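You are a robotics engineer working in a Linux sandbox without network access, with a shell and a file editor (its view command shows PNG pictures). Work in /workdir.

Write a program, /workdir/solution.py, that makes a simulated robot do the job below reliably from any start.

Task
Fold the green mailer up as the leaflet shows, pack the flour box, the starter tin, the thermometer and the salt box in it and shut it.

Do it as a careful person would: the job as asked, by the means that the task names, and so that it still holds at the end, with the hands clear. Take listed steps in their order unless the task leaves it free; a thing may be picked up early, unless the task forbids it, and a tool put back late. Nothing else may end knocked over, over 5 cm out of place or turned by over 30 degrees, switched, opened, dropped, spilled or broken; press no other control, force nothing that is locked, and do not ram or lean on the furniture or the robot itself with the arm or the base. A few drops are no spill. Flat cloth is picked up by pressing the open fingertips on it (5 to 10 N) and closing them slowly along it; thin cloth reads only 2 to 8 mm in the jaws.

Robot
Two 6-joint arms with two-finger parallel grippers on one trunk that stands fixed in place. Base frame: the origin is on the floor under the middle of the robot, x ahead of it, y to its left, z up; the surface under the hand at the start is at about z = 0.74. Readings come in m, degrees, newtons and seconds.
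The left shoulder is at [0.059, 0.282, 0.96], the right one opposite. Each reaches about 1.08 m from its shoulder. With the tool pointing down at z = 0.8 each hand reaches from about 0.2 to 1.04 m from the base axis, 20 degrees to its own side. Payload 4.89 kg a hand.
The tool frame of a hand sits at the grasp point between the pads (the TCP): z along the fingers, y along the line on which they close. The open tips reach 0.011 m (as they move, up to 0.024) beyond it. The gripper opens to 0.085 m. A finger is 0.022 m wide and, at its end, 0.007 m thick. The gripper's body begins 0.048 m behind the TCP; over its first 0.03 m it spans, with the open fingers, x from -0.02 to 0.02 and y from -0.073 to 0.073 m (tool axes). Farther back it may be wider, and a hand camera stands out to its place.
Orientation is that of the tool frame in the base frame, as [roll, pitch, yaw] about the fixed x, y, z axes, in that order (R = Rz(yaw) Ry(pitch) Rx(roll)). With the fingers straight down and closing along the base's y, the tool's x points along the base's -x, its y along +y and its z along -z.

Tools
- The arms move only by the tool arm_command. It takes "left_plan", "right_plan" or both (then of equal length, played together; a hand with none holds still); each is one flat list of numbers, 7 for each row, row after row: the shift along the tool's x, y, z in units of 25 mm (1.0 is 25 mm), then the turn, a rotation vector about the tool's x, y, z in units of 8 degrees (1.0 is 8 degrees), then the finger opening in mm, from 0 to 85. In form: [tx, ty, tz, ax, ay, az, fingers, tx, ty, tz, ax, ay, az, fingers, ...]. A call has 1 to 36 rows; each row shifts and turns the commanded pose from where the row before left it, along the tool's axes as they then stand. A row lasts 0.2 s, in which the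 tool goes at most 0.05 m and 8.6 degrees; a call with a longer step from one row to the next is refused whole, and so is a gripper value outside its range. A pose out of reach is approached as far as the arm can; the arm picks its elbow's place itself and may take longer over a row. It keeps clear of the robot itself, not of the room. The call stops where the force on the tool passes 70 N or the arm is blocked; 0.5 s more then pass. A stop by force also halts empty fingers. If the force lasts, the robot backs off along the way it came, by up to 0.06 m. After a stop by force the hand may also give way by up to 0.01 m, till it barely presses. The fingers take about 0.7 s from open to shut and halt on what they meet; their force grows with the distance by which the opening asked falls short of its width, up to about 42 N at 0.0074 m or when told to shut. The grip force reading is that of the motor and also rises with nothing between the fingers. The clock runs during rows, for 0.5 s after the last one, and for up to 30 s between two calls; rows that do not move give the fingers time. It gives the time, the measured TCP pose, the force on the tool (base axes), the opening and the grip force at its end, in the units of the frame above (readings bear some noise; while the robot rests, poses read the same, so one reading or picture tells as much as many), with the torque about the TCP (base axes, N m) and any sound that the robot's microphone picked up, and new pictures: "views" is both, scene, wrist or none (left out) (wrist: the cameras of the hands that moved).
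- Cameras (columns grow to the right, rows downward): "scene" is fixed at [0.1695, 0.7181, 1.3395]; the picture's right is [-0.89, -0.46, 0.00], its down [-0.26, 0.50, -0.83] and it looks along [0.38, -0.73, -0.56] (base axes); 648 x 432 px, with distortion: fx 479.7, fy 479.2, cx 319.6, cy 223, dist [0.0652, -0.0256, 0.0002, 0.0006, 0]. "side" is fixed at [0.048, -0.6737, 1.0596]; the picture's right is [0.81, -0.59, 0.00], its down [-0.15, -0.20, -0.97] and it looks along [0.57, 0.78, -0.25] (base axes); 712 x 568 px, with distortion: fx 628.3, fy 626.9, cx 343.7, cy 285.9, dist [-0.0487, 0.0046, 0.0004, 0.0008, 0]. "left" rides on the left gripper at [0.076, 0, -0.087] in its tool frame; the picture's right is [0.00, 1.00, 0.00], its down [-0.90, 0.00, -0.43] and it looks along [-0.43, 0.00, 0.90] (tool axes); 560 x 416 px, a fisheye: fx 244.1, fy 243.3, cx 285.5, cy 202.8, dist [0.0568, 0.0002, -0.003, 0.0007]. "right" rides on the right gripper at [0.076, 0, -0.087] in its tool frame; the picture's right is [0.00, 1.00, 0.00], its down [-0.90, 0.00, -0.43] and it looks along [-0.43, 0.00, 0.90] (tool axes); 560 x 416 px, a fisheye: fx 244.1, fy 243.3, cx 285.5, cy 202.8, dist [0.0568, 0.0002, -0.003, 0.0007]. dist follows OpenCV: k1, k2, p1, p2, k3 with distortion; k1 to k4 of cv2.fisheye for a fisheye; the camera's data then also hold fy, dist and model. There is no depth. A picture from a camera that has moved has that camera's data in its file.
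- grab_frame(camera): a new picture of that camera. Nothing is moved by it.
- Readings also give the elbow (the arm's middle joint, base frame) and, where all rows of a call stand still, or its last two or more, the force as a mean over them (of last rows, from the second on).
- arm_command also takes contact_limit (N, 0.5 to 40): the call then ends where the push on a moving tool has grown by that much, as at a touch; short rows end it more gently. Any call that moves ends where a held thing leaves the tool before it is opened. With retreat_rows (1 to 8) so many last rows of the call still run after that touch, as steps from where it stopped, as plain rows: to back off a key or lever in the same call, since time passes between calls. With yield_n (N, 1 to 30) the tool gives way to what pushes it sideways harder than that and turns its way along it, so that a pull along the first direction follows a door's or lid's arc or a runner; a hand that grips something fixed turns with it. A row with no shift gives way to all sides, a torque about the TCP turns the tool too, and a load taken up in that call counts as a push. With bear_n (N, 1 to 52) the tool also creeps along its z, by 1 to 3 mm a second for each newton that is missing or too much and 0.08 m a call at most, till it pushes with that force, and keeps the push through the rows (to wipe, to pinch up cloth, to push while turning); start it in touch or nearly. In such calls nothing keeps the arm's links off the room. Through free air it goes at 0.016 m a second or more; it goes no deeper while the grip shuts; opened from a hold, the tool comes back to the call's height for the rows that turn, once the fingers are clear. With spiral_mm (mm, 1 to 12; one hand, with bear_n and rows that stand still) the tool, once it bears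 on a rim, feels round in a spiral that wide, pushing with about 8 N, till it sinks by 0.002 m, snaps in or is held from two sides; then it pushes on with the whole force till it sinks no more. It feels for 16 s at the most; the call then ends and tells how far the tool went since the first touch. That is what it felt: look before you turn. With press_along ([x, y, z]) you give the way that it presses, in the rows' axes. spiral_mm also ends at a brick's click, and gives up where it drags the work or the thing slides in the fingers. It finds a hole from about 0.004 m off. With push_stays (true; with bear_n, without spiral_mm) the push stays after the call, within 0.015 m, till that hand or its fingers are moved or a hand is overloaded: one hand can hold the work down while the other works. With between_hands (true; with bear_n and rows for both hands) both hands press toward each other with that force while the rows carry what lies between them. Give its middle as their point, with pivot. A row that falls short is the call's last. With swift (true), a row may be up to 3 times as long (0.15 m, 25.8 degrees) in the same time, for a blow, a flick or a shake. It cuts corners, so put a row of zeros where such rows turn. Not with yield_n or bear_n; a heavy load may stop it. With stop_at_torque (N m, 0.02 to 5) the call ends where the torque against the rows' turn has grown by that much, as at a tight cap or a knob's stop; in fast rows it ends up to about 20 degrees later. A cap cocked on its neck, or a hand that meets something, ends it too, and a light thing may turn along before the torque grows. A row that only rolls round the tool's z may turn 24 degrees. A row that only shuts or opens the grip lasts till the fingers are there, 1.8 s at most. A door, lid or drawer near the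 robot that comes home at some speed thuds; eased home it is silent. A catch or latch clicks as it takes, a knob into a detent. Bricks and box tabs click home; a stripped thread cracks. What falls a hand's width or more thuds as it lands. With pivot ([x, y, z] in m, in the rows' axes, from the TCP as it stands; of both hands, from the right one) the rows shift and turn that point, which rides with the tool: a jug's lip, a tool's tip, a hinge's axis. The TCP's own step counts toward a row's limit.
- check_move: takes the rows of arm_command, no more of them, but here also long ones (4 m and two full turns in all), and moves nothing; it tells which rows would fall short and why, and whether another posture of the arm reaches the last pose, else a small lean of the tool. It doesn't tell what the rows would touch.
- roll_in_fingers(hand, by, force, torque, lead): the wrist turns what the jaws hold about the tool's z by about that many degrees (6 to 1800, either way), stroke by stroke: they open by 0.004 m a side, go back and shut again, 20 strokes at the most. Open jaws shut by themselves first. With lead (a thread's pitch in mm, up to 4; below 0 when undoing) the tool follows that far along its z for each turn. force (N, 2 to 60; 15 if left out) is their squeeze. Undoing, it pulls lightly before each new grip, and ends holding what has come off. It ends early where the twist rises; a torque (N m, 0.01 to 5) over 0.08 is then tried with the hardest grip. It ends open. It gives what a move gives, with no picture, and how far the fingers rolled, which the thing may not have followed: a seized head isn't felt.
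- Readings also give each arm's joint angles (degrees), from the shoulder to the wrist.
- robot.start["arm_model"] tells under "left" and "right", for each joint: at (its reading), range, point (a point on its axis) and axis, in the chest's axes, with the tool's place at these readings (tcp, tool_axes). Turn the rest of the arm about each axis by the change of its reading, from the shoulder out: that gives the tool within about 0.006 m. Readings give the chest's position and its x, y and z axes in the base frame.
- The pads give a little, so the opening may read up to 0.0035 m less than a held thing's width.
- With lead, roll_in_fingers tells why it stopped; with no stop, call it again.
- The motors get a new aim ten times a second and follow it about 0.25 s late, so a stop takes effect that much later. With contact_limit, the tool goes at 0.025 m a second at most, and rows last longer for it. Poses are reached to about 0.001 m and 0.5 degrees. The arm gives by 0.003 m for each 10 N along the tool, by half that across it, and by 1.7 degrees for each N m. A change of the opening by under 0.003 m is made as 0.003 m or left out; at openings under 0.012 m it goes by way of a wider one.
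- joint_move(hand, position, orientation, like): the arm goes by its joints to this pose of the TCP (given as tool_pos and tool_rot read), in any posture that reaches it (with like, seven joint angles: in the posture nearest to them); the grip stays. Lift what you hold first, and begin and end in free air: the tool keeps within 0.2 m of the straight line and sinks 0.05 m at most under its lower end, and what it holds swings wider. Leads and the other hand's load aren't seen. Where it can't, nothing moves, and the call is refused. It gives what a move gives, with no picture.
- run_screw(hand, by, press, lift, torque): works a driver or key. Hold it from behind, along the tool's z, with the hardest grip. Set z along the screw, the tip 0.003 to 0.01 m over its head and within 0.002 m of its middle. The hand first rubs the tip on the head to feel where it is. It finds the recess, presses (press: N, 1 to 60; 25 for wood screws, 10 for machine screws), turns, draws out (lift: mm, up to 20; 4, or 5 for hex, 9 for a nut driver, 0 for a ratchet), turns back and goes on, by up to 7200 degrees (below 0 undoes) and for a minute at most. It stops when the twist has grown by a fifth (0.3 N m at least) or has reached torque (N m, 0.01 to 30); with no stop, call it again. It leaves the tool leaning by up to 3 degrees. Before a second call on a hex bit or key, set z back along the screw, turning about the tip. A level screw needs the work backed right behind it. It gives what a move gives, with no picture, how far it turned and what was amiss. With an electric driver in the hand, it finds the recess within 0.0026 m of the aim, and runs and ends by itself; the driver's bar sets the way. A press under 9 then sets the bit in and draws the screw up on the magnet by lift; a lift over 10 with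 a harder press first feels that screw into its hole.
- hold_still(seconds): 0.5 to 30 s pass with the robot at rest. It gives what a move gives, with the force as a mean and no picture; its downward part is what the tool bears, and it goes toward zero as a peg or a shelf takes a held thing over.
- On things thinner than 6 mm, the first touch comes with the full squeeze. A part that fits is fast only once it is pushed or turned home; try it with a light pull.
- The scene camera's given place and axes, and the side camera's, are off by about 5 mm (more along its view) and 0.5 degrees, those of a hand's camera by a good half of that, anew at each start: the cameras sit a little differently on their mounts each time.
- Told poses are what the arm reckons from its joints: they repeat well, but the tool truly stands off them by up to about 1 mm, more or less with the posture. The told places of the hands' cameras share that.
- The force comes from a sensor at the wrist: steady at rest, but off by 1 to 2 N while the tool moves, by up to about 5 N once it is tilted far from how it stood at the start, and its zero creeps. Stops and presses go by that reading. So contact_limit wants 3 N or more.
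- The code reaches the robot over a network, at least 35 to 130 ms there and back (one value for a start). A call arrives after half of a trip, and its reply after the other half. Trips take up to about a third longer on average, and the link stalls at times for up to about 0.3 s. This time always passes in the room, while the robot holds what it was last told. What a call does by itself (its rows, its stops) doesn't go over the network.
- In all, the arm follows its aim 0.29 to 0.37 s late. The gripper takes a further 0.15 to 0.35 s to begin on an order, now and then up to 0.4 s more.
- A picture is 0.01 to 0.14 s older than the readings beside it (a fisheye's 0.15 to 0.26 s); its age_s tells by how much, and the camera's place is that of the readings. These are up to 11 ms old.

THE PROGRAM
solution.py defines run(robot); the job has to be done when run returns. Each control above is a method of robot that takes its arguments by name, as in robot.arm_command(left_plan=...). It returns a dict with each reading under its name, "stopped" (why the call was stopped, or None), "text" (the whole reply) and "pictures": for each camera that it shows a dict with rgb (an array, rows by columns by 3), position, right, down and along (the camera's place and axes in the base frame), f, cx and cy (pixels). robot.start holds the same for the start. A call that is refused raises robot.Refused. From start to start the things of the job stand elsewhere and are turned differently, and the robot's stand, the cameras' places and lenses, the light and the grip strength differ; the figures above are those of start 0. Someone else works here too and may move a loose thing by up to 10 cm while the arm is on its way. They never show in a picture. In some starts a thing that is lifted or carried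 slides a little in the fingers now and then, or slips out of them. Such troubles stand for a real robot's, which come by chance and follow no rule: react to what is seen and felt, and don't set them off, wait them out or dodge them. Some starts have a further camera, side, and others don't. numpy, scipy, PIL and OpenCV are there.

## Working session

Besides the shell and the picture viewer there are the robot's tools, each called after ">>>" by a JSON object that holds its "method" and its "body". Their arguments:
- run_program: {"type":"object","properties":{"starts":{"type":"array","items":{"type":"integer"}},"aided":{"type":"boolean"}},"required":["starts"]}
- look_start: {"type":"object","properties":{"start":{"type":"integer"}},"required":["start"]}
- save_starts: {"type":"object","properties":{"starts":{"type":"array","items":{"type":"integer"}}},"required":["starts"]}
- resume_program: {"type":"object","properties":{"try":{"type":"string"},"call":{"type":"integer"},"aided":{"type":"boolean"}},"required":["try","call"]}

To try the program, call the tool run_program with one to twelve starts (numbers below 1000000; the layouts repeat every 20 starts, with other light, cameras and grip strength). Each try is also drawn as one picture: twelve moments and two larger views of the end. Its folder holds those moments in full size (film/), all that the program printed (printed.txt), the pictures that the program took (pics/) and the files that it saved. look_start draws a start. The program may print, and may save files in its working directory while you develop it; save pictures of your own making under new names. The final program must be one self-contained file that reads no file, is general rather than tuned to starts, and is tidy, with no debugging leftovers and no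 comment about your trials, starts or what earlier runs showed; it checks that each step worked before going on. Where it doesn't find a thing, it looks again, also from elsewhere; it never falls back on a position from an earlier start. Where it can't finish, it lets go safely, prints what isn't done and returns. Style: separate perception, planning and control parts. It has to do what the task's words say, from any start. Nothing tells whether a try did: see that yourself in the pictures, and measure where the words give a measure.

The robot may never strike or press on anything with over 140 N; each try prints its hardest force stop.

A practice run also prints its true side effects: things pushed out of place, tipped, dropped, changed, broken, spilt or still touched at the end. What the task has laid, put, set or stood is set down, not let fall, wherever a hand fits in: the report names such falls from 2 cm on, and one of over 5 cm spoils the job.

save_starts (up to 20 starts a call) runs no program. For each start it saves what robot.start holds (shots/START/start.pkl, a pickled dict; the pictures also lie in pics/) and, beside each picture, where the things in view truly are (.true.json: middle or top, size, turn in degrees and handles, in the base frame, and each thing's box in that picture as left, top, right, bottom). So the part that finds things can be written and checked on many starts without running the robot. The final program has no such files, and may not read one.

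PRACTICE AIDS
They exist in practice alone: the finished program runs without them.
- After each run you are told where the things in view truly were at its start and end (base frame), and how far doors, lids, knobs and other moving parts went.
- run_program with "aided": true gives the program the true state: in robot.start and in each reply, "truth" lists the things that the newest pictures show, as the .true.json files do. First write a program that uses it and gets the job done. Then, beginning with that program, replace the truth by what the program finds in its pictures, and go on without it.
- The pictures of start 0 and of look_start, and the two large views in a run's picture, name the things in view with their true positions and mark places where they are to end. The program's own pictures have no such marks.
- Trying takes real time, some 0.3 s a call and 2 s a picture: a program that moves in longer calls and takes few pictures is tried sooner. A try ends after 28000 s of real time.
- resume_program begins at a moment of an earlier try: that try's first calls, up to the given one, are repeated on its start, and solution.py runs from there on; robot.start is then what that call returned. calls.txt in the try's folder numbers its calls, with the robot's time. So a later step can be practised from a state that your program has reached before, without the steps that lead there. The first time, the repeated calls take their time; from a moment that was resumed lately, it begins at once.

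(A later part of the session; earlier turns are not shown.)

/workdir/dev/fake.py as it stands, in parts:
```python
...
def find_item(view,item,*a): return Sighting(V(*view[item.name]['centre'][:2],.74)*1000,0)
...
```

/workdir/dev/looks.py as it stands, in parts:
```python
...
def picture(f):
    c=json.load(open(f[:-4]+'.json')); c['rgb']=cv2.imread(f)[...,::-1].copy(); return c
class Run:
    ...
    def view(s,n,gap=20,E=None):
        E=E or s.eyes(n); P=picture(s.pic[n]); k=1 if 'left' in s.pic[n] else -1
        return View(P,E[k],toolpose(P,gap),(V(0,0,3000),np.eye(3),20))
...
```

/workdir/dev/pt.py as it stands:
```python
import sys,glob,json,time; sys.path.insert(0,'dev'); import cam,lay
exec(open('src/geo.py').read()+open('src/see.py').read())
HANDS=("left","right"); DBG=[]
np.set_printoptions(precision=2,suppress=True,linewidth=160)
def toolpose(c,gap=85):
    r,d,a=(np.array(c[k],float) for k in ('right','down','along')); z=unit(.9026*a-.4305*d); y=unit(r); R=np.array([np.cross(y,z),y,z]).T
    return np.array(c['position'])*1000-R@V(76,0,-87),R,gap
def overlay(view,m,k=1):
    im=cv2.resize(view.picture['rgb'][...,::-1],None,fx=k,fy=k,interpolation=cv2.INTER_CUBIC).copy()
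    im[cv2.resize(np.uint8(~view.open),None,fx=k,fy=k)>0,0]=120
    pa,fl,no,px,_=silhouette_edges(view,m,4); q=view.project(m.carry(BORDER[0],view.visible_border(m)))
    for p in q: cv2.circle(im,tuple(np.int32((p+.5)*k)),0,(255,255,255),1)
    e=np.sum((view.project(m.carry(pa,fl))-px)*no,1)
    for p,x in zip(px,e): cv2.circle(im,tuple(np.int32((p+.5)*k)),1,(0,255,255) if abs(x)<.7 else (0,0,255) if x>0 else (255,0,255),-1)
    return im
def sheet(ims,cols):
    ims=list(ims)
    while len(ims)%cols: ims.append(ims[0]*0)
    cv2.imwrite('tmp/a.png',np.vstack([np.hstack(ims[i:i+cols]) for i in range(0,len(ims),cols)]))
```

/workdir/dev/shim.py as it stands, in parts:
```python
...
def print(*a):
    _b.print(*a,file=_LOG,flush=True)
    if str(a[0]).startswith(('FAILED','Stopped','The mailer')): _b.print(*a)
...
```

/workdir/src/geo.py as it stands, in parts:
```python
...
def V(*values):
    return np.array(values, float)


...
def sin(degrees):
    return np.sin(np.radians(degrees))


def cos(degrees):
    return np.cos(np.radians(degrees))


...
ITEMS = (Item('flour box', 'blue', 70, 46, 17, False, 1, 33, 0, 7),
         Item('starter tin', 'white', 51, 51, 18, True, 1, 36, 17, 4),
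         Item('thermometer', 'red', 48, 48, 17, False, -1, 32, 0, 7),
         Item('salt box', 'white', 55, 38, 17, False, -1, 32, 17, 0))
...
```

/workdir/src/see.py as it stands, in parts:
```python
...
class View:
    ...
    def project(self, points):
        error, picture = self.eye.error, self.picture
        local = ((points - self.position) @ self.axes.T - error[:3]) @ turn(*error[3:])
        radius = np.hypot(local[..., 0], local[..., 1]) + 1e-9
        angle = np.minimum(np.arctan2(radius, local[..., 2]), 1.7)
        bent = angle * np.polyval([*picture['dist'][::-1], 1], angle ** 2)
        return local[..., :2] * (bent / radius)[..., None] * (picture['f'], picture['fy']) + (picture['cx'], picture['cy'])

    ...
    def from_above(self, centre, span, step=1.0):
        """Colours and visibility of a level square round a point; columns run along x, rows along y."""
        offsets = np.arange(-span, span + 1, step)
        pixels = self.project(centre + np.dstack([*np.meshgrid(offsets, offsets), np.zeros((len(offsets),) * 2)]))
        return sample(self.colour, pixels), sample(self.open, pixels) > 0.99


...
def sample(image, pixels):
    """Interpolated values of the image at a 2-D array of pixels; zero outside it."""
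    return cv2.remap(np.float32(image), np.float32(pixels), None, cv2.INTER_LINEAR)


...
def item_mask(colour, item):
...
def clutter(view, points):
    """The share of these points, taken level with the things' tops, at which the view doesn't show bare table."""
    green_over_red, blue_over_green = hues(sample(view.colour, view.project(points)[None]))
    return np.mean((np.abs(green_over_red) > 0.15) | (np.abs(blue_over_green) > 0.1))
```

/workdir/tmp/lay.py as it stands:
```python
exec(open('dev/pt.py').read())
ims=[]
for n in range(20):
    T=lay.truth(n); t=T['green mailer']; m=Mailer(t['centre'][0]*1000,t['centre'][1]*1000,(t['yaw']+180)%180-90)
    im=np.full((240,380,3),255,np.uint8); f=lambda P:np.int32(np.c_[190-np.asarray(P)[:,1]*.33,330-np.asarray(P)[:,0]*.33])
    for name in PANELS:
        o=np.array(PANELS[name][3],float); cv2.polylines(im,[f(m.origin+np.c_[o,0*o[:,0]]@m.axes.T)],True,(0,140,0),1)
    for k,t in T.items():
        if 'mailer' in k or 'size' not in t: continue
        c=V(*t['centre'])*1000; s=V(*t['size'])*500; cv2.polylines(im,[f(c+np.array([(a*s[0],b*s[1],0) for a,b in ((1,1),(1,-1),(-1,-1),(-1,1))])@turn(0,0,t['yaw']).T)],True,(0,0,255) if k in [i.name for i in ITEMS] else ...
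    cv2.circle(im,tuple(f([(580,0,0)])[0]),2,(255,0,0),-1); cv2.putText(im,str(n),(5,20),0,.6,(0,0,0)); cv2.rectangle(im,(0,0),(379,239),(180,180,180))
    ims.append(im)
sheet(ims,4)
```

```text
truly, at the end (base frame, m): green mailer middle [0.583, 0.005, 0.741], turned -92.0 degrees; flour box middle [0.629, 0.259, 0.748], turned 77.0 degrees; green mailer inside top [0.587, 0.004, 0.743], turned -92.0 degrees; starter tin middle [0.411, 0.227, 0.749], turned 147.0 degrees; thermometer middle [0.613, -0.281, 0.748], turned -43.0 degrees; salt box middle [0.431, -0.244, 0.748], turned 23.0 degrees; green mailer right lid wing middle [0.635, -0.1, 0.853], turned to 0.0 degrees (shut 90.0, open 0.0); green mailer left lid wing middle [0.641, 0.106, 0.853], turned to 1.2 degrees (shut 90.0, open 0.0); green mailer tuck flap middle [0.637, 0.003, 0.93], turned to 1.1 degrees (shut 90.0, open 0.0); green mailer right wall top middle [0.581, -0.086, 0.799], turned to 92.8 degrees (shut 90.0, open 0.0); green mailer left wall top middle [0.586, 0.095, 0.799], turned to 90.6 degrees (shut 90.0, open 0.0); green mailer right outer wall middle [0.58, -0.089, 0.771], turned to 89.5 degrees (shut 90.0, open 0.0); green mailer right back ear middle [0.611, -0.086, 0.769], turned to 89.5 degrees (shut 90.0, open 0.0); green mailer left outer wall middle [0.586, 0.098, 0.771], turned to 89.5 degrees (shut 90.0, open 0.0); green mailer left back ear middle [0.617, 0.094, 0.769], turned to 89.5 degrees (shut 90.0, open 0.0); green mailer right inner wall middle [0.581, -0.082, 0.771], turned to 86.5 degrees (shut 90.0, open 0.0)
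truly, parts that move: green mailer left back ear turns from 90 (shut) to 0 (open) degrees: 0 at the start, -74.4 to 148.3 on the way, 89.5 at the end; green mailer left lid wing turns from 90 (shut) to 0 (open) degrees: 0 at the start, 0 to 6 on the way, 1.2 at the end; green mailer left inner wall turns from 90 (shut) to 0 (open) degrees: 0 at the start, 0 to 109.1 on the way, 88.7 at the end; green mailer left wall top turns from 90 (shut) to 0 (open) degrees: 0 at the start, 0 to 98.2 on the way, 90.6 at the end; green mailer left outer wall turns from 90 (shut) to 0 (open) degrees: -0 at the start, -0 to 89.9 on the way, 89.5 at the end; green mailer right inner wall turns from 90 (shut) to 0 (open) degrees: 0 at the start, 0 to 109.4 on the way, 86.5 at the end; green mailer right wall top turns from 90 (shut) to 0 (open) degrees: 0 at the start, -0.9 to 99.2 on the way, 92.8 at the end; green mailer right front ear turns from 90 (shut) to 0 (open) degrees: -0 at the start, -66.2 to 146.9 on the way, 89.5 at the end
FAILED [260] pack: the flour box is not to be seen within reach
FAILED [306] pack: the flour box is not to be seen within reach
FAILED [352] pack: the flour box is not to be seen within reach
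FAILED [398] pack: the flour box is not to be seen within reach
FAILED [444] pack: the flour box is not to be seen within reach
Stopped: could not pack the flour box (the flour box is not to be seen within reach). Not done: pack it, shut it.

start 402: the program ran to its end; ended at 823 s after 388 calls; force stops 0; side effects: none; picture: runs/072_start402/film.png
truly, at the start (base frame, m): green mailer middle [0.611, -0.046, 0.741], turned -67.0 degrees; flour box middle [0.587, 0.331, 0.748], turned 40.0 degrees; green mailer inside top [0.615, -0.044, 0.743], turned -67.0 degrees; starter tin middle [0.746, 0.195, 0.749], turned -158.0 degrees; thermometer middle [0.649, -0.324, 0.748], turned -124.0 degrees; salt box middle [0.538, -0.276, 0.748], turned 65.0 degrees; green mailer left lid wing middle [0.722, 0.114, 0.741], turned to 0.0 degrees (shut 90.0, open 0.0); green mailer left back ear middle [0.642, 0.091, 0.741], turned to 0.0 degrees (shut 90.0, open 0.0); green mailer left inner wall middle [0.538, 0.126, 0.741], turned to 0.0 degrees (shut 90.0, open 0.0); green mailer left wall top middle [0.55, 0.097, 0.741], turned to 0.0 degrees (shut 90.0, open 0.0); green mailer left outer wall middle [0.563, 0.067, 0.741], turned to -0.0 degrees (shut 90.0, open 0.0); post cap middle [0.517, 0.454, 0.746], turned -90.0 degrees; warmer lid middle [0.787, 0.48, 0.755], turned -90.0 degrees; green mailer right front ear middle [0.581, -0.182, 0.741], turned to -0.0 degrees (shut 90.0, open 0.0); green mailer lid middle [0.762, 0.019, 0.741], turned to -0.0 degrees (shut 90.0, open 0.0); green mailer back wall middle [0.688, -0.013, 0.741], turned to -0.0 degrees (shut 90.0, open 0.0)
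truly, at the end (base frame, m): green mailer middle [0.604, -0.005, 0.741], turned -91.0 degrees; flour box middle [0.605, 0.029, 0.751], turned -1.0 degrees; green mailer inside top [0.608, -0.005, 0.743], turned -91.0 degrees; starter tin middle [0.605, 0.033, 0.769], turned -157.0 degrees; thermometer middle [0.605, -0.035, 0.751], turned -91.0 degrees; salt box middle [0.601, -0.036, 0.768], turned -1.0 degrees; green mailer left wall top middle [0.605, 0.085, 0.8], turned to 88.4 degrees (shut 90.0, open 0.0); green mailer right wall top middle [0.602, -0.095, 0.799], turned to 92.1 degrees (shut 90.0, open 0.0); green mailer right outer wall middle [0.602, -0.098, 0.771], turned to 89.5 degrees (shut 90.0, open 0.0); green mailer left outer wall middle [0.605, 0.089, 0.771], turned to 89.5 degrees (shut 90.0, open 0.0); green mailer right back ear middle [0.633, -0.095, 0.769], turned to 89.5 degrees (shut 90.0, open 0.0); green mailer right lid wing middle [0.604, -0.085, 0.777], turned to 96.1 degrees (shut 90.0, open 0.0); green mailer left back ear middle [0.635, 0.085, 0.769], turned to 89.5 degrees (shut 90.0, open 0.0); green mailer left lid wing middle [0.606, 0.075, 0.777], turned to 96.0 degrees (shut 90.0, open 0.0); green mailer left inner wall middle [0.605, 0.081, 0.771], turned to 90.9 degrees (shut 90.0, open 0.0); green mailer right inner wall middle [0.603, -0.091, 0.771], turned to 87.2 degrees (shut 90.0, open 0.0)
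truly, parts that move: green mailer left lid wing turns from 90 (shut) to 0 (open) degrees: 0 at the start, 0 to 160.3 on the way, 96 at the end; green mailer left back ear turns from 90 (shut) to 0 (open) degrees: 0 at the start, -73.3 to 148.2 on the way, 89.5 at the end; green mailer left inner wall turns from 90 (shut) to 0 (open) degrees: 0 at the start, 0 to 110.3 on the way, 90.9 at the end; green mailer left wall top turns from 90 (shut) to 0 (open) degrees: 0 at the start, 0 to 98.9 on the way, 88.4 at the end; green mailer left outer wall turns from 90 (shut) to 0 (open) degrees: -0 at the start, -0 to 90 on the way, 89.5 at the end; green mailer right front ear turns from 90 (shut) to 0 (open) degrees: -0 at the start, -68.3 to 145.6 on the way, 89.5 at the end; green mailer lid turns from 90 (shut) to 0 (open) degrees: -0 at the start, -4.3 to 91.5 on the way, 91.5 at the end; green mailer back wall turns from 90 (shut) to 0 (open) degrees: -0 at the start, -0 to 160.8 on the way, 90.2 at the end
The mailer is folded, packed and shut.

start 403: the program ran to its end; ended at 908 s after 460 calls; force stops 0; side effects: none; picture: runs/072_start403/film.png
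truly, at the start (base frame, m): green mailer middle [0.565, 0.069, 0.741], turned -104.0 degrees; flour box middle [0.829, 0.209, 0.748], turned -154.0 degrees; green mailer inside top [0.569, 0.068, 0.743], turned -104.0 degrees; starter tin middle [0.522, 0.322, 0.749], turned -66.0 degrees; thermometer middle [0.686, -0.211, 0.748], turned -141.0 degrees; salt box middle [0.548, -0.249, 0.748], turned -168.0 degrees; green mailer left inner wall middle [0.61, 0.251, 0.741], turned to 0.0 degrees (shut 90.0, open 0.0); green mailer left wall top middle [0.602, 0.22, 0.741], turned to 0.0 degrees (shut 90.0, open 0.0); green mailer left outer wall middle [0.595, 0.188, 0.741], turned to -0.0 degrees (shut 90.0, open 0.0); green mailer left back ear middle [0.672, 0.16, 0.741], turned to 0.0 degrees (shut 90.0, open 0.0); green mailer right inner wall middle [0.521, -0.112, 0.741], turned to 0.0 degrees (shut 90.0, open 0.0); green mailer right wall top middle [0.528, -0.081, 0.741], turned to 0.0 degrees (shut 90.0, open 0.0); green mailer right outer wall middle [0.536, -0.05, 0.741], turned to -0.0 degrees (shut 90.0, open 0.0); green mailer right back ear middle [0.617, -0.061, 0.741], turned to 0.0 degrees (shut 90.0, open 0.0); green mailer left lid wing middle [0.75, 0.13, 0.741], turned to 0.0 degrees (shut 90.0, open 0.0); green mailer left front ear middle [0.513, 0.199, 0.741], turned to -0.0 degrees (shut 90.0, open 0.0)
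truly, at the end (base frame, m): green mailer middle [0.587, 0.01, 0.741], turned -94.0 degrees; flour box middle [0.588, 0.044, 0.751], turned 176.0 degrees; green mailer inside top [0.591, 0.01, 0.743], turned -94.0 degrees; starter tin middle [0.59, 0.047, 0.769], turned -67.0 degrees; thermometer middle [0.587, -0.021, 0.751], turned 176.0 degrees; salt box middle [0.585, -0.022, 0.768], turned 175.0 degrees; green mailer right wall top middle [0.581, -0.08, 0.799], turned to 91.7 degrees (shut 90.0, open 0.0); green mailer left wall top middle [0.593, 0.1, 0.8], turned to 87.9 degrees (shut 90.0, open 0.0); green mailer right outer wall middle [0.58, -0.083, 0.771], turned to 89.5 degrees (shut 90.0, open 0.0); green mailer left outer wall middle [0.593, 0.103, 0.771], turned to 89.5 degrees (shut 90.0, open 0.0); green mailer right back ear middle [0.611, -0.082, 0.769], turned to 89.5 degrees (shut 90.0, open 0.0); green mailer right lid wing middle [0.583, -0.07, 0.776], turned to 95.5 degrees (shut 90.0, open 0.0); green mailer left back ear middle [0.623, 0.098, 0.769], turned to 89.5 degrees (shut 90.0, open 0.0); green mailer left lid wing middle [0.594, 0.09, 0.776], turned to 95.3 degrees (shut 90.0, open 0.0); green mailer right inner wall middle [0.581, -0.076, 0.771], turned to 87.6 degrees (shut 90.0, open 0.0); green mailer left inner wall middle [0.593, 0.096, 0.771], turned to 91.4 degrees (shut 90.0, open 0.0)
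truly, parts that move: green mailer left inner wall turns from 90 (shut) to 0 (open) degrees: 0 at the start, 0 to 109.1 on the way, 91.4 at the end; green mailer left wall top turns from 90 (shut) to 0 (open) degrees: 0 at the start, -0.9 to 98.2 on the way, 87.9 at the end; green mailer left outer wall turns from 90 (shut) to 0 (open) degrees: -0 at the start, -0.1 to 90.2 on the way, 89.5 at the end; green mailer left back ear turns from 90 (shut) to 0 (open) degrees: 0 at the start, -74.6 to 151.5 on the way, 89.5 at the end; green mailer right inner wall turns from 90 (shut) to 0 (open) degrees: 0 at the start, 0 to 108.5 on the way, 87.6 at the end; green mailer right wall top turns from 90 (shut) to 0 (open) degrees: 0 at the start, 0 to 98.5 on the way, 91.7 at the end; green mailer right outer wall turns from 90 (shut) to 0 (open) degrees: -0 at the start, -0.2 to 89.8 on the way, 89.5 at the end; green mailer right back ear turns from 90 (shut) to 0 (open) degrees: 0 at the start, -74.6 to 146.6 on the way, 89.5 at the end
FAILED [235] pack: the thing left the fingers
FAILED [251] pack: the flour box stands too close to the mailer
FAILED [269] pack: the thing left the fingers
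FAILED [335] pack: the thermometer stands too close to the mailer
The mailer is folded, packed and shut.

start 404: the program ran to its end; ended at 866 s after 426 calls; force stops 1, the hardest at 70 N; side effects: none; picture: runs/072_start404/film.png
truly, at the start (base frame, m): green mailer middle [0.588, 0.01, 0.741], turned -72.0 degrees; flour box middle [0.642, 0.309, 0.748], turned -124.0 degrees; green mailer inside top [0.592, 0.012, 0.743], turned -72.0 degrees; starter tin middle [0.536, 0.394, 0.749], turned -150.0 degrees; thermometer middle [0.762, -0.197, 0.748], turned -154.0 degrees; salt box middle [0.623, -0.252, 0.748], turned -169.0 degrees; green mailer right front ear middle [0.545, -0.123, 0.741], turned to -0.0 degrees (shut 90.0, open 0.0); green mailer right wall top middle [0.636, -0.137, 0.741], turned to 0.0 degrees (shut 90.0, open 0.0); green mailer right outer wall middle [0.626, -0.106, 0.741], turned to -0.0 degrees (shut 90.0, open 0.0); green mailer right inner wall middle [0.646, -0.167, 0.741], turned to 0.0 degrees (shut 90.0, open 0.0); green mailer front wall middle [0.509, -0.015, 0.741], turned to 0.0 degrees (shut 90.0, open 0.0); green mailer left inner wall middle [0.531, 0.188, 0.741], turned to 0.0 degrees (shut 90.0, open 0.0); green mailer right back ear middle [0.701, -0.073, 0.741], turned to 0.0 degrees (shut 90.0, open 0.0); green mailer left wall top middle [0.541, 0.158, 0.741], turned to 0.0 degrees (shut 90.0, open 0.0); green mailer left outer wall middle [0.55, 0.127, 0.741], turned to -0.0 degrees (shut 90.0, open 0.0); green mailer left front ear middle [0.476, 0.093, 0.741], turned to -0.0 degrees (shut 90.0, open 0.0)
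truly, at the end (base frame, m): green mailer middle [0.586, 0.012, 0.741], turned -90.0 degrees; flour box middle [0.583, 0.047, 0.751], turned -179.0 degrees; green mailer inside top [0.59, 0.012, 0.743], turned -90.0 degrees; starter tin middle [0.583, 0.05, 0.769], turned -62.0 degrees; thermometer middle [0.586, -0.018, 0.751], turned -179.0 degrees; salt box middle [0.585, -0.018, 0.768], turned -179.0 degrees; green mailer left wall top middle [0.585, 0.102, 0.799], turned to 91.8 degrees (shut 90.0, open 0.0); green mailer right wall top middle [0.586, -0.078, 0.799], turned to 92.4 degrees (shut 90.0, open 0.0); green mailer left outer wall middle [0.585, 0.106, 0.771], turned to 89.5 degrees (shut 90.0, open 0.0); green mailer left lid wing middle [0.587, 0.093, 0.777], turned to 93.8 degrees (shut 90.0, open 0.0); green mailer right outer wall middle [0.586, -0.081, 0.771], turned to 89.5 degrees (shut 90.0, open 0.0); green mailer left back ear middle [0.616, 0.102, 0.769], turned to 89.5 degrees (shut 90.0, open 0.0); green mailer right back ear middle [0.616, -0.078, 0.769], turned to 89.5 degrees (shut 90.0, open 0.0); green mailer right lid wing middle [0.588, -0.067, 0.777], turned to 97.8 degrees (shut 90.0, open 0.0); green mailer left inner wall middle [0.585, 0.099, 0.771], turned to 87.5 degrees (shut 90.0, open 0.0); green mailer right inner wall middle [0.586, -0.074, 0.771], turned to 86.9 degrees (shut 90.0, open 0.0)
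truly, parts that move: green mailer right front ear turns from 90 (shut) to 0 (open) degrees: -0 at the start, -67.6 to 146.3 on the way, 89.5 at the end; green mailer right wall top turns from 90 (shut) to 0 (open) degrees: 0 at the start, -0.8 to 99 on the way, 92.4 at the end; green mailer right outer wall turns from 90 (shut) to 0 (open) degrees: -0 at the start, -0 to 90.3 on the way, 89.5 at the end; green mailer right inner wall turns from 90 (shut) to 0 (open) degrees: 0 at the start, 0 to 109.5 on the way, 86.9 at the end; green mailer front wall turns from 90 (shut) to 0 (open) degrees: 0 at the start, 0 to 159.3 on the way, 89.7 at the end; green mailer left inner wall turns from 90 (shut) to 0 (open) degrees: 0 at the start, -0.1 to 110.3 on the way, 87.5 at the end; green mailer right back ear turns from 90 (shut) to 0 (open) degrees: 0 at the start, -74 to 153.4 on the way, 89.5 at the end; green mailer left wall top turns from 90 (shut) to 0 (open) degrees: 0 at the start, -0.1 to 99.1 on the way, 91.8 at the end
FAILED [38] crease_front: the arm was stopped: stopped in row 3 (left hand): the force on the tool passed its limit at 70 N (the readings are from after the stop); the commanded pose is now the measured one
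FAILED [323] pack: the salt box is not in the jaws
The mailer is folded, packed and shut.

start 405: the program ran to its end; ended at 825 s after 395 calls; force stops 0; side effects: none; picture: runs/072_start405/film.png
truly, at the start (base frame, m): green mailer middle [0.472, -0.103, 0.741], turned -120.0 degrees; flour box middle [0.605, 0.179, 0.748], turned -83.0 degrees; green mailer inside top [0.475, -0.105, 0.743], turned -120.0 degrees; starter tin middle [0.5, 0.181, 0.749], turned -81.0 degrees; thermometer middle [0.547, -0.456, 0.748], turned 9.0 degrees; salt box middle [0.404, -0.379, 0.748], turned -89.0 degrees; green mailer left inner wall middle [0.566, 0.058, 0.741], turned to 0.0 degrees (shut 90.0, open 0.0); green mailer left wall top middle [0.55, 0.031, 0.741], turned to 0.0 degrees (shut 90.0, open 0.0); green mailer left outer wall middle [0.534, 0.003, 0.741], turned to -0.0 degrees (shut 90.0, open 0.0); green mailer left back ear middle [0.6, -0.046, 0.741], turned to 0.0 degrees (shut 90.0, open 0.0); green mailer left front ear middle [0.459, 0.036, 0.741], turned to -0.0 degrees (shut 90.0, open 0.0); letter o block middle [0.522, -0.565, 0.753], turned -170.0 degrees; warmer lid middle [0.637, 0.38, 0.755], turned -90.0 degrees; green mailer left lid wing middle [0.666, -0.097, 0.741], turned to 0.0 degrees (shut 90.0, open 0.0); green mailer right lid wing middle [0.562, -0.275, 0.741], turned to 0.0 degrees (shut 90.0, open 0.0); letter h block middle [0.452, -0.575, 0.753], turned -87.0 degrees
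truly, at the end (base frame, m): green mailer middle [0.602, -0.007, 0.741], turned -91.0 degrees; flour box middle [0.602, 0.028, 0.751], turned 0.0 degrees; green mailer inside top [0.606, -0.007, 0.743], turned -91.0 degrees; starter tin middle [0.6, 0.03, 0.769], turned -82.0 degrees; thermometer middle [0.601, -0.038, 0.751], turned -1.0 degrees; salt box middle [0.602, -0.038, 0.768], turned 0.0 degrees; green mailer right wall top middle [0.6, -0.097, 0.799], turned to 92.5 degrees (shut 90.0, open 0.0); green mailer left wall top middle [0.603, 0.083, 0.8], turned to 88.5 degrees (shut 90.0, open 0.0); green mailer right outer wall middle [0.6, -0.1, 0.771], turned to 89.5 degrees (shut 90.0, open 0.0); green mailer left outer wall middle [0.603, 0.087, 0.771], turned to 89.5 degrees (shut 90.0, open 0.0); green mailer right back ear middle [0.63, -0.097, 0.769], turned to 89.5 degrees (shut 90.0, open 0.0); green mailer right lid wing middle [0.602, -0.087, 0.777], turned to 95.8 degrees (shut 90.0, open 0.0); green mailer left back ear middle [0.633, 0.083, 0.769], turned to 89.5 degrees (shut 90.0, open 0.0); green mailer left lid wing middle [0.604, 0.073, 0.777], turned to 96.0 degrees (shut 90.0, open 0.0); green mailer right inner wall middle [0.6, -0.093, 0.771], turned to 86.7 degrees (shut 90.0, open 0.0); green mailer left inner wall middle [0.603, 0.08, 0.771], turned to 90.8 degrees (shut 90.0, open 0.0)
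truly, parts that move: green mailer left inner wall turns from 90 (shut) to 0 (open) degrees: 0 at the start, 0 to 110.1 on the way, 90.8 at the end; green mailer left wall top turns from 90 (shut) to 0 (open) degrees: 0 at the start, -0.8 to 98.2 on the way, 88.5 at the end; green mailer left outer wall turns from 90 (shut) to 0 (open) degrees: -0 at the start, -0.1 to 90.4 on the way, 89.5 at the end; green mailer left back ear turns from 90 (shut) to 0 (open) degrees: 0 at the start, -75.8 to 152.7 on the way, 89.5 at the end; green mailer left front ear turns from 90 (shut) to 0 (open) degrees: -0 at the start, -71.3 to 145.5 on the way, 89.5 at the end; green mailer left lid wing turns from 90 (shut) to 0 (open) degrees: 0 at the start, 0 to 160.6 on the way, 96 at the end; green mailer right lid wing turns from 90 (shut) to 0 (open) degrees: 0 at the start, 0 to 159.9 on the way, 95.8 at the end; green mailer right inner wall turns from 90 (shut) to 0 (open) degrees: 0 at the start, 0 to 110.4 on the way, 86.7 at the end
The mailer is folded, packed and shut.
```

```bash
cd /workdir; grep -n "sight flour\|^DO\|LOOK" runs/072_start401/log.txt | cut -c1-170 | head -70; ls runs/072_start401/pics | sed -n '1,200p' | grep png | tr '\n' ' '
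```

```text
2:LOOK [4] t4 q [0.67] at 538.1 -30.0 34.9  | 
9:LOOK [13] t16 q [0.65] at 538.3 -30.1 34.9  | 
15:   sight flour box span (320, 300): None true None
16:   sight flour box span (320, 300): None true None
24:LOOK [27] t38 q [0.83] at 540.5 -31.1 34.6  | 
26:DO [27] crease_front 11.5
40:LOOK [46] t72 q [0.81] at 541.6 -31.0 34.6  | F=35
42:DO [46] crease_back
55:LOOK [65] t115 q [0.78] at 541.1 -32.3 35.2  | F=37 B=36
57:DO [65] raise_wall back 1
70:LOOK [82] t168 q [0.64] at 540.8 -33.5 35.5  | F=37 B=99 lbe=-38 rbe=-38
72:DO [82] raise_wall front 1
84:LOOK [98] t217 q [0.58] at 545.2 -32.9 34.5  | F=97 B=98 lfe=-38 lbe=-38 rfe=-38 rbe=-38
86:DO [98] slide_into_reach
88:   sight flour box span (320, 300): None true None
89:   sight flour box span (320, 300): None true None
96:DO [102] slide -1
105:LOOK [116] t247 q [0.58] at 588.0 6.7 -0.2  | F=90 B=96 lfe=-38 lbe=-38 rfe=-38 rbe=-38
107:DO [116] fold_ears 1
119:LOOK [134] t294 q [0.72] at 587.0 6.8 -0.5  | F=90 B=82 lfe=80 lbe=80 rfe=-38 rbe=-38
121:DO [134] fold_ears -1
133:LOOK [152] t341 q [0.72] at 584.4 6.6 -0.8  | F=91 B=81 lfe=80 lbe=80 rfe=80 rbe=80
135:DO [152] right_back_wall
145:LOOK [167] t370 q [0.65] at 584.0 5.3 -1.2  | F=91 B=93 lfe=80 lbe=80 rfe=80 rbe=80
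147:DO [167] roll_side_wall 1
168:LOOK [191] t430 q [0.58] at 584.4 5.8 -1.7  | F=91 B=89 lfe=90 lbe=90 lo=90 lt=90 li=90 rfe=80 rbe=80
170:DO [191] roll_side_wall -1
194:LOOK [218] t499 q [0.6] at 583.7 5.7 -2.0  | F=90 B=90 lfe=90 lbe=90 lo=90 lt=90 li=90 rfe=90 rbe=90 ro=90 rt=90 ri=90
196:DO [218] pack flour box
197:   sight flour box span (320, 300): None true None
199:   sight flour box span (320, 300): None true None
201:   sight flour box span (320, 300): None true None
203:   sight flour box span (320, 300): None true None
205:   sight flour box span (320, 300): None true None
207:   sight flour box span (320, 300): None true None
209:   sight flour box span (320, 300): None true None
211:   sight flour box span (320, 300): None true None
212:   sight flour box span (320, 300): None true None
214:   sight flour box span (320, 300): None true None
216:   sight flour box span (320, 300): None true None
218:   sight flour box span (320, 300): None true None
220:   sight flour box span (320, 300): None true None
222:   sight flour box span (320, 300): None true None
224:   sight flour box span (320, 300): None true None
226:   sight flour box span (320, 300): None true None
229:LOOK [264] t545 q [0.63] at 584.3 5.4 -2.1  | F=89 B=90 lfe=90 lbe=90 lo=90 lt=90 li=90 rfe=90 rbe=90 ro=90 rt=90 ri=90
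231:DO [264] pack flour box
232:   sight flour box span (320, 300): None true None
234:   sight flour box span (320, 300): None true None
236:   sight flour box span (320, 300): None true None
238:   sight flour box span (320, 300): None true None
240:   sight flour box span (320, 300): None true None
242:   sight flour box span (320, 300): None true None
244:   sight flour box span (320, 300): None true None
246:   sight flour box span (320, 300): None true None
247:   sight flour box span (320, 300): None true None
249:   sight flour box span (320, 300): None true None
251:   sight flour box span (320, 300): None true None
253:   sight flour box span (320, 300): None true None
255:   sight flour box span (320, 300): None true None
257:   sight flour box span (320, 300): None true None
259:   sight flour box span (320, 300): None true None
261:   sight flour box span (320, 300): None true None
264:LOOK [310] t592 q [0.58] at 583.8 5.5 -1.9  | F=90 B=90 lfe=90 lbe=90 lo=90 lt=90 li=90 rfe=90 rbe=90 ro=90 rt=90 ri=90
266:DO [310] pack flour box
267:   sight flour box span (320, 300): None true None
269:   sight flour box span (320, 300): None true None
271:   sight flour box span (320, 300): None true None
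273:   sight flour box span (320, 300): None true None
275:   sight flour box span (320, 300): None true None
000_left.png 000_right.png 000_scene.png 000_side.png 003_left.png 004_right.png 014_left.png 015_right.png 019_left.png 026_right.png 032_left.png 033_right.png 039_right.png 057_left.png 058_right.png 064_right.png 082_left.png 083_right.png 089_left.png 103_left.png 104_right.png 110_left.png 123_left.png 124_right.png 127_left.png 128_right.png 136_left.png 143_left.png 144_right.png 150_left.png 164_left.png 165_right.png 171_right.png 185_left.png 186_right.png 191_left.png 201_left.png 202_right.png 208_left.png 228_left.png 229_right.png 234_right.png 258_left.png 259_right.png 262_left.png 265_left.png 268_left.png 271_left.png 274_left.png 277_left.png 280_left.png 283_right.png 287_right.png 290_right.png 293_right.png 296_right.png 299_right.png 302_right.png 305_left.png 306_right.png 309_left.png 312_left.png 316_left.png 319_left.png 322_left.png 325_left.png 328_left.png 331_right.png 334_right.png 337_right.png 340_right.png 343_right.png 347_right.png 350_right.png 353_left.png 354_right.png 357_left.png 360_left.png 363_left.png 366_left.png 369_left.png 372_left.png 375_left.png 379_right.png 382_right.png 385_right.png 388_right.png 391_right.png 394_right.png 397_right.png 400_left.png 401_right.png 404_left.png 407_left.png 411_left.png 414_left.png 417_left.png 420_left.png 423_left.png 426_right.png 
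```

```bash
cd /workdir && python3 -c "
from PIL import Image
d='runs/072_start401/pics/'
N=['014_left','032_left','262_left','265_left']
im=Image.new('RGB',(1120,832))
for i,n in enumerate(N): im.paste(Image.open(d+n+'.png'),(560*(i%2),416*(i//2)))
im.save('tmp/a.png')"; grep "STATE 218" runs/072_start401/log.txt | cut -c1-700; cat runs/072_start401/pics/262_left.json | head -c 700; sed -n 1,60p dev/items2.py
```

```text
      STATE 218 {'place': {'x': 583.6568459432222, 'y': 5.726584570740365, 'z': 740.4385381067973, 'yaw': -1.9708751946374803}, 'angles': {'front': 89.94, 'back': 89.88, 'left front ear': 90.0, 'left back ear': 90.0, 'left outer': 90.0, 'left top': 90.0, 'left inner': 90.0, 'right front ear': 90.0, 'right back ear': 90.0, 'right outer': 90.0, 'right top': 90.0, 'right inner': 90.0}, 'lead': 1, 'done': ['slide'], 'eyes': {1: ([0.763, 3.023, -6.157, -0.289, -0.681, -0.036], [255.0, 254.0, 201.0]), -1: ([-0.249, 0.693, -0.59, -0.006, -0.087, 0.161], [213.0, 177.0, 134.0])}, 'aim': {1: ([620.6020265081327, 219.88086011423357, 990.4385381067973], [[-0.9655203380817564, 0.028972544578862208, -0.25
{"position": [0.6009, 0.2974, 1.1091], "right": [0.0324, 0.9995, 0.0002], "down": [0.995, -0.0323, 0.0951], "along": [0.0952, -0.0028, -0.9955], "f": 244.1, "cx": 285.5, "cy": 202.8, "fy": 243.3, "dist": [0.0568, 0.0002, -0.003, 0.0007], "model": "fisheye", "age_s": 0.172}exec(open('dev/looks.py').read())
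from collections import Counter
C=Counter()
for name in sys.argv[1:]:
    r=Run(name); T=lay.truth(int(name.split('start')[1])%20)
    for n in list(r.looks)[2:13:2]:
        m=r.looks[n][1]
        for side,v in zip(HAND,r.views(n)):
            for item in ITEMS:
                f=find_item(v,item,V(620,m.place['y']+side*330,740+item.height),(320,240)); c=V(*T[item.name]['centre'][:2])*1000
                if f is None: C['none' if side==item.side else 'tn']+=1
                elif np.linalg.norm(f.centre[:2]-c)>15: C['false']+=1; print('FALSE',name,n,side,item.name,f.centre[:2],c)
                else: C['ok']+=1
print(C)
```

View /workdir/tmp/a.png

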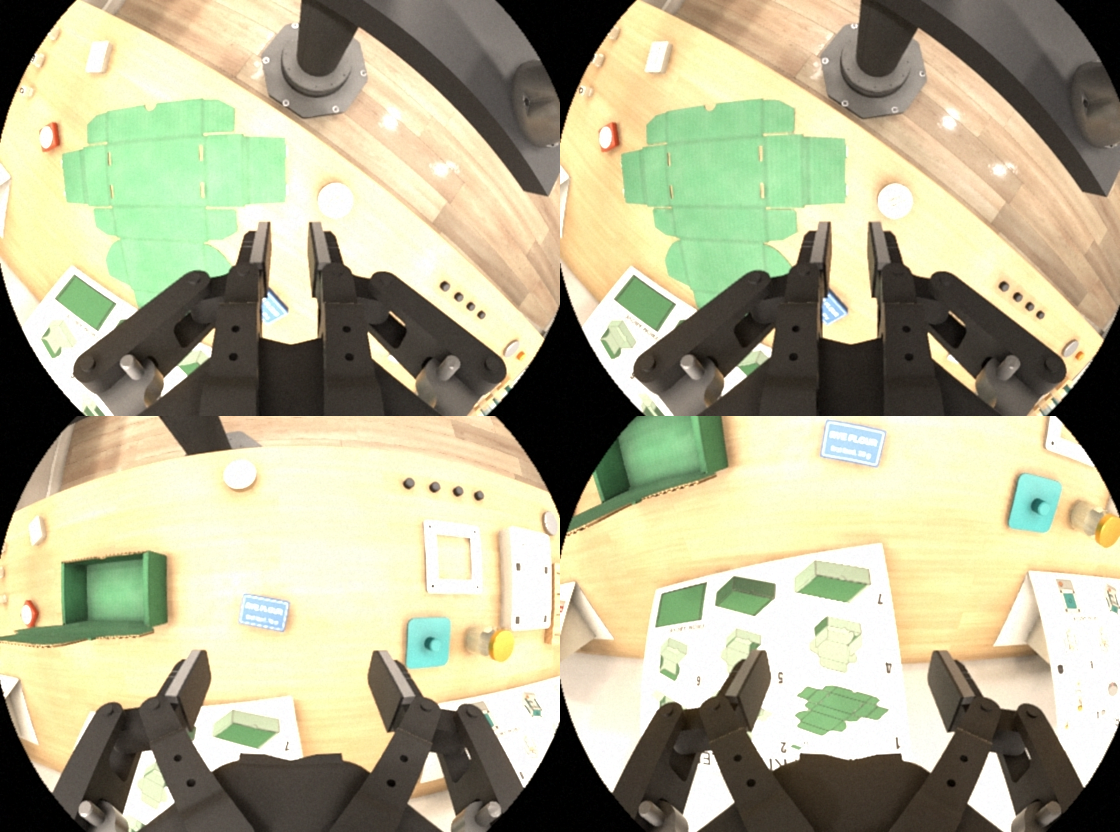

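```bash
cd /workdir; for f in runs/05[6-9]*/log.txt runs/06[78]*/log.txt runs/072*/log.txt; do echo -n "$(basename $(dirname $f)) "; grep -m3 "STATE" $f | tail -1 | grep -oE "\], \[[0-9., ]+\]\)" | tr -d '\n' | sed 's/\], \[/ /g; s/\])//g; s/\.0//g'; echo; done | column -c 200; ls shots | tr '\n' ' '; cat dev/looks.py dev/lay.py
```

```text
0 1 10 11 12 13 14 15 16 17 18 19 2 3 4 5 6 7 8 9 exec(open('dev/pt.py').read())
SHORT={'front':'F','back':'B','lid':'L','tuck':'T',**{f'{h} {n}':h[0]+t for h in HAND.values() for n,t in (('front ear','fe'),('back ear','be'),('outer','o'),('top','t'),('inner','i'),('wing','w'))}}
LONG={v:k for k,v in SHORT.items()}
def picture(f):
    c=json.load(open(f[:-4]+'.json')); c['rgb']=cv2.imread(f)[...,::-1].copy(); return c
class Run:
    def __init__(s,name):
        s.dir=sorted(glob.glob(f'runs/{name}*'))[0]
        F=sorted((f for f in glob.glob(s.dir+'/pics/*.png') if not f.split('/')[-1].startswith('000')),key=lambda f:int(f.split('/')[-1].split('_')[0]))
        G=[int(l.split()[0]) for l in open(s.dir+'/calls.txt') if 'grab_frame' in l]
        assert len(F)==len(G),(len(F),len(G)); s.pic=dict(zip(G,F)); s.looks={}
        L=open(s.dir+'/log.txt').read().split('\n')
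        for l,st in zip(L,L[1:]):
            if l.startswith('LOOK'):
                n=int(l.split('[')[1].split(']')[0]); S=eval(st.split(None,2)[2]); m=Mailer(0,0,0); m.place.update(S['place']); m.angles.update(S['angles'])
                t=copy.deepcopy(m); e=re.search(r'err \[(.*?)\] (\S+)',l)
                if e:
                    d=m.axes@V(*map(float,e[1].split()),0); t.place['x']-=d[0]; t.place['y']-=d[1]; t.place['yaw']-=float(e[2])
                    for k,v in re.findall(r'(\w+)=-?\d+/(-?\d+)',l): t.angles[LONG[k]]=float(v)
                s.looks[n]=(S,m,t)
    def eyes(s,n):
        S=s.looks[min([k for k in s.looks if k>=n] or [max(s.looks)])][0]; E={}
        for side in HAND:
            E[side]=e=Eye.__new__(Eye); e.error=V(*S['eyes'][side][0]); e.table_colour=V(*S['eyes'][side][1])
        return E
    def views(s,n,E=None):
        E=E or s.eyes(n); P={1:picture(s.pic[n-1]),-1:picture(s.pic[n])}
        return [View(P[k],E[k],toolpose(P[k],20),toolpose(P[-k],20)) for k in HAND]
    def view(s,n,gap=20,E=None):
        E=E or s.eyes(n); P=picture(s.pic[n]); k=1 if 'left' in s.pic[n] else -1
        return View(P,E[k],toolpose(P,gap),(V(0,0,3000),np.eye(3),20))
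def err(m,t): return np.r_[((m.origin-t.origin)@t.axes)[:2],m.place['yaw']-t.place['yaw']]
import json,glob,pickle,numpy as np
def truth(n):
    T={}
    for f in glob.glob(f'shots/{n}/pics/*.true.json'):
        L=json.load(open(f))
        if isinstance(L,dict): L=L.get('things',[])
        for x in L: T.setdefault(x['name'],x)
    return T
def start(n): return pickle.load(open(f'shots/{n}/start.pkl','rb'))bash: column: command not found
```

>>> {"method": "save_starts", "body": {"starts": [500,501,502,503,504,505,506,507,508,509,510,511,512,513,514,515,516,517,518,519]}}

```text
shots/500: start.pkl, pics/000_scene.true.json, pics/000_right.true.json, pics/000_left.true.json, pics/000_side.true.json
shots/501: start.pkl, pics/000_scene.true.json, pics/000_right.true.json, pics/000_left.true.json, pics/000_side.true.json
shots/502: start.pkl, pics/000_scene.true.json, pics/000_right.true.json, pics/000_left.true.json, pics/000_side.true.json
shots/503: start.pkl, pics/000_scene.true.json, pics/000_right.true.json, pics/000_left.true.json, pics/000_side.true.json
shots/504: start.pkl, pics/000_scene.true.json, pics/000_right.true.json, pics/000_left.true.json, pics/000_side.true.json
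shots/505: start.pkl, pics/000_scene.true.json, pics/000_right.true.json, pics/000_left.true.json, pics/000_side.true.json
shots/506: start.pkl, pics/000_scene.true.json, pics/000_right.true.json, pics/000_left.true.json, pics/000_side.true.json
shots/507: start.pkl, pics/000_scene.true.json, pics/000_right.true.json, pics/000_left.true.json, pics/000_side.true.json
shots/508: start.pkl, pics/000_scene.true.json, pics/000_right.true.json, pics/000_left.true.json, pics/000_side.true.json
shots/509: start.pkl, pics/000_scene.true.json, pics/000_right.true.json, pics/000_left.true.json, pics/000_side.true.json
shots/510: start.pkl, pics/000_scene.true.json, pics/000_right.true.json, pics/000_left.true.json, pics/000_side.true.json
shots/511: start.pkl, pics/000_scene.true.json, pics/000_right.true.json, pics/000_left.true.json, pics/000_side.true.json
shots/512: start.pkl, pics/000_scene.true.json, pics/000_right.true.json, pics/000_left.true.json, pics/000_side.true.json
shots/513: start.pkl, pics/000_scene.true.json, pics/000_right.true.json, pics/000_left.true.json, pics/000_side.true.json
shots/514: start.pkl, pics/000_scene.true.json, pics/000_right.true.json, pics/000_left.true.json, pics/000_side.true.json
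shots/515: start.pkl, pics/000_scene.true.json, pics/000_right.true.json, pics/000_left.true.json, pics/000_side.true.json
shots/516: start.pkl, pics/000_scene.true.json, pics/000_right.true.json, pics/000_left.true.json, pics/000_side.true.json
shots/517: start.pkl, pics/000_scene.true.json, pics/000_right.true.json, pics/000_left.true.json, pics/000_side.true.json
shots/518: start.pkl, pics/000_scene.true.json, pics/000_right.true.json, pics/000_left.true.json, pics/000_side.true.json
shots/519: start.pkl, pics/000_scene.true.json, pics/000_right.true.json, pics/000_left.true.json, pics/000_side.true.json
```

```bash
cd /workdir && cat > tmp/expo.py <<'EOF'
import glob,re,cv2,numpy as np
def tc(f):
    im=cv2.imread(f)[...,::-1]; p=im[20:220,120:440].reshape(-1,3).astype(float)
    w=(p[:,0]>=p[:,1])&(p[:,1]>1.08*p[:,2]); return np.median(p[w],0).astype(int)
rows=[]
for d in sorted(glob.glob('runs/05[6-9]*')+glob.glob('runs/06[78]*')+glob.glob('runs/072*')):
    S=[l for l in open(d+'/log.txt') if 'STATE' in l]
    if len(S)<3: continue
    e=eval(S[2].split(None,2)[2])['eyes']
    for s,h in ((1,'left'),(-1,'right')): rows.append((d[5:],h[0],np.int32(e[s][1]),tc(f'{d}/pics/000_{h}.png')))
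rows.sort(key=lambda r:r[2].sum())
for r in rows[:6]+rows[-14:]: print(*r)
print(len(rows))
rows=[(n,h[0],tc(f'shots/{n}/pics/000_{h}.png')) for n in [*range(20),*range(500,520)] for h in('left','right')]
rows.sort(key=lambda r:r[2].sum())
for r in rows[:5]+rows[-8:]: print(*r)
EOF
python3 tmp/expo.py; cat dev/pt.py
```

```text
import sys,glob,json,time; sys.path.insert(0,'dev'); import cam,lay
exec(open('src/geo.py').read()+open('src/see.py').read())
HANDS=("left","right"); DBG=[]
np.set_printoptions(precision=2,suppress=True,linewidth=160)
def toolpose(c,gap=85):
    r,d,a=(np.array(c[k],float) for k in ('right','down','along')); z=unit(.9026*a-.4305*d); y=unit(r); R=np.array([np.cross(y,z),y,z]).T
    return np.array(c['position'])*1000-R@V(76,0,-87),R,gap
def overlay(view,m,k=1):
    im=cv2.resize(view.picture['rgb'][...,::-1],None,fx=k,fy=k,interpolation=cv2.INTER_CUBIC).copy()
    im[cv2.resize(np.uint8(~view.open),None,fx=k,fy=k)>0,0]=120
    pa,fl,no,px,_=silhouette_edges(view,m,4); q=view.project(m.carry(BORDER[0],view.visible_border(m)))
    for p in q: cv2.circle(im,tuple(np.int32((p+.5)*k)),0,(255,255,255),1)
    e=np.sum((view.project(m.carry(pa,fl))-px)*no,1)
    for p,x in zip(px,e): cv2.circle(im,tuple(np.int32((p+.5)*k)),1,(0,255,255) if abs(x)<.7 else (0,0,255) if x>0 else (255,0,255),-1)
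    return im
def sheet(ims,cols):
    ims=list(ims)
    while len(ims)%cols: ims.append(ims[0]*0)
    cv2.imwrite('tmp/a.png',np.vstack([np.hstack(ims[i:i+cols]) for i in range(0,len(ims),cols)]))[ WARN:0@0.208] global loadsave.cpp:275 findDecoder imread_('runs/057_start112/pics/000_left.png'): can't open/read file: check file path/integrity
Traceback (most recent call last):
  File "/workdir/tmp/expo.py", line 10, in <module>
    for s,h in ((1,'left'),(-1,'right')): rows.append((d[5:],h[0],np.int32(e[s][1]),tc(f'{d}/pics/000_{h}.png')))
                                                                                    ~~^^^^^^^^^^^^^^^^^^^^^^^^^
  File "/workdir/tmp/expo.py", line 3, in tc
    im=cv2.imread(f)[...,::-1]; p=im[20:220,120:440].reshape(-1,3).astype(float)
       ~~~~~~~~~~~~~^^^^^^^^^^
TypeError: 'NoneType' object is not subscriptable
```

```bash
cd /workdir && sed -i "s|if len(S)<3: continue|if len(S)<3 or not glob.glob(d+'/pics/000_left.png'): continue|" tmp/expo.py && python3 tmp/expo.py; ls runs | sed 's/_.*//' | uniq -c | tail -40 | tr '\n' ' '; du -sh runs; nproc; df -h . | tail -1
```

```text
068_start316 l [145 122  93] [163 139 107]
072_start406 l [155 125  89] [194 161 118]
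056_start107 l [150 129  96] [152 134 104]
072_start412 l [152 136 103] [188 171 134]
067_start209 l [161 135  97] [152 135 109]
056_start118 r [167 135  99] [189 154 115]
058_start139 r [217 182 141] [203 169 127]
068_start319 r [213 186 144] [227 197 154]
058_start122 r [222 186 138] [213 176 129]
072_start417 l [225 188 135] [241 203 152]
068_start308 r [211 192 147] [196 177 135]
067_start211 r [228 190 136] [231 191 137]
058_start131 r [219 187 152] [205 176 142]
056_start110 r [225 190 149] [227 189 147]
056_start103 r [221 192 153] [184 162 130]
068_start306 r [216 190 161] [230 201 167]
072_start404 r [227 196 146] [203 179 138]
072_start404 l [242 206 149] [186 167 137]
067_start211 l [254 219 157] [247 210 155]
072_start401 l [255 254 201] [255 253 191]
94
16 r [116 102  84]
16 l [122 110  91]
502 r [131 115  95]
516 r [142 120  94]
509 r [139 122 101]
505 r [220 189 148]
515 l [225 188 146]
506 r [219 195 148]
15 l [221 198 153]
9 r [227 196 150]
15 r [223 198 152]
505 l [230 203 161]
2 l [248 219 173]
      1 033       1 034       1 035       1 036       4 037       1 038       2 039       2 040       6 041       1 042       6 043       6 044       1 045       1 046       1 047       1 048       1 049       1 050       1 051       6 052       1 053       1 054       1 055       8 056       1 057       9 058       1 059       1 060       1 061       1 062       1 063       1 064       1 065       1 066      10 067      10 068       1 069       1 070       1 071      10 072 3.0G	runs
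2
/dev/vda        252G  4.7G   77G   6% /
```

```bash
cd /workdir && cat > tmp/d401.py <<'EOF'
exec(open('dev/looks.py').read())
r=Run('072_start401')
calls=[n for n,f in r.pic.items() if 'left' in f and 217<=n<=240]
ims=[]
for n in calls:
    v=r.view(n,85 if n>218 else 20); row=[]
    for item,c in ((ITEMS[0],V(629,259,757)),(ITEMS[1],V(411,227,758))):
        col,seen=v.from_above(c,75); raw=np.uint8(np.clip(col*(v.eye.table_colour+3)-3,0,255))
        ring=c+[(item.length/2+25)*V(cos(a),sin(a),0) for a in range(0,360,10)]
        print(n,item.name,'centre',raw[60:90,60:90].reshape(-1,3).mean(0).round(),'ring',sample(np.float32(v.picture['rgb']),v.project(ring)[None])[0].mean(0).round(),'clutter',round(clutter(v,ring),2),find_item(v,item,c,25) is not None)
        b=np.uint8(np.clip((raw[...,2].astype(int)-160)*2.6,0,255))
        row+=[raw[...,::-1]*seen[...,None],np.dstack([b]*3),np.dstack([np.uint8(item_mask(col,item)&seen)*255]*3)]
    ims.append(np.hstack(row))
cv2.imwrite('tmp/a.png',np.vstack(ims))
EOF
python3 tmp/d401.py
```

```text
217 flour box centre [196. 222. 249.] ring [243. 242. 196.] clutter 0.06 False
217 starter tin centre [254. 254. 251.] ring [253. 249. 195.] clutter 0.0 True
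221 flour box centre [213. 237. 251.] ring [254. 254. 223.] clutter 0.5 False
221 starter tin centre [254. 254. 253.] ring [250. 248. 208.] clutter 0.14 False
224 flour box centre [217. 239. 252.] ring [177. 177. 154.] clutter 0.17 False
224 starter tin centre [0. 0. 0.] ring [0. 0. 0.] clutter 0.0 False
227 flour box centre [215. 238. 251.] ring [252. 251. 221.] clutter 0.44 False
227 starter tin centre [254. 254. 253.] ring [246. 244. 198.] clutter 0.11 True
230 flour box centre [213. 237. 251.] ring [196. 196. 166.] clutter 0.11 False
230 starter tin centre [0. 0. 0.] ring [0. 0. 0.] clutter 0.0 False
233 flour box centre [221. 246. 252.] ring [232. 228. 209.] clutter 0.94 False
233 starter tin centre [254. 254. 253.] ring [254. 254. 227.] clutter 0.75 False
236 flour box centre [209. 235. 251.] ring [254. 254. 223.] clutter 0.53 False
236 starter tin centre [0. 0. 0.] ring [0. 0. 0.] clutter 0.0 False
239 flour box centre [206. 231. 251.] ring [254. 254. 208.] clutter 0.06 False
239 starter tin centre [254. 254. 253.] ring [253. 248. 189.] clutter 0.0 True
```

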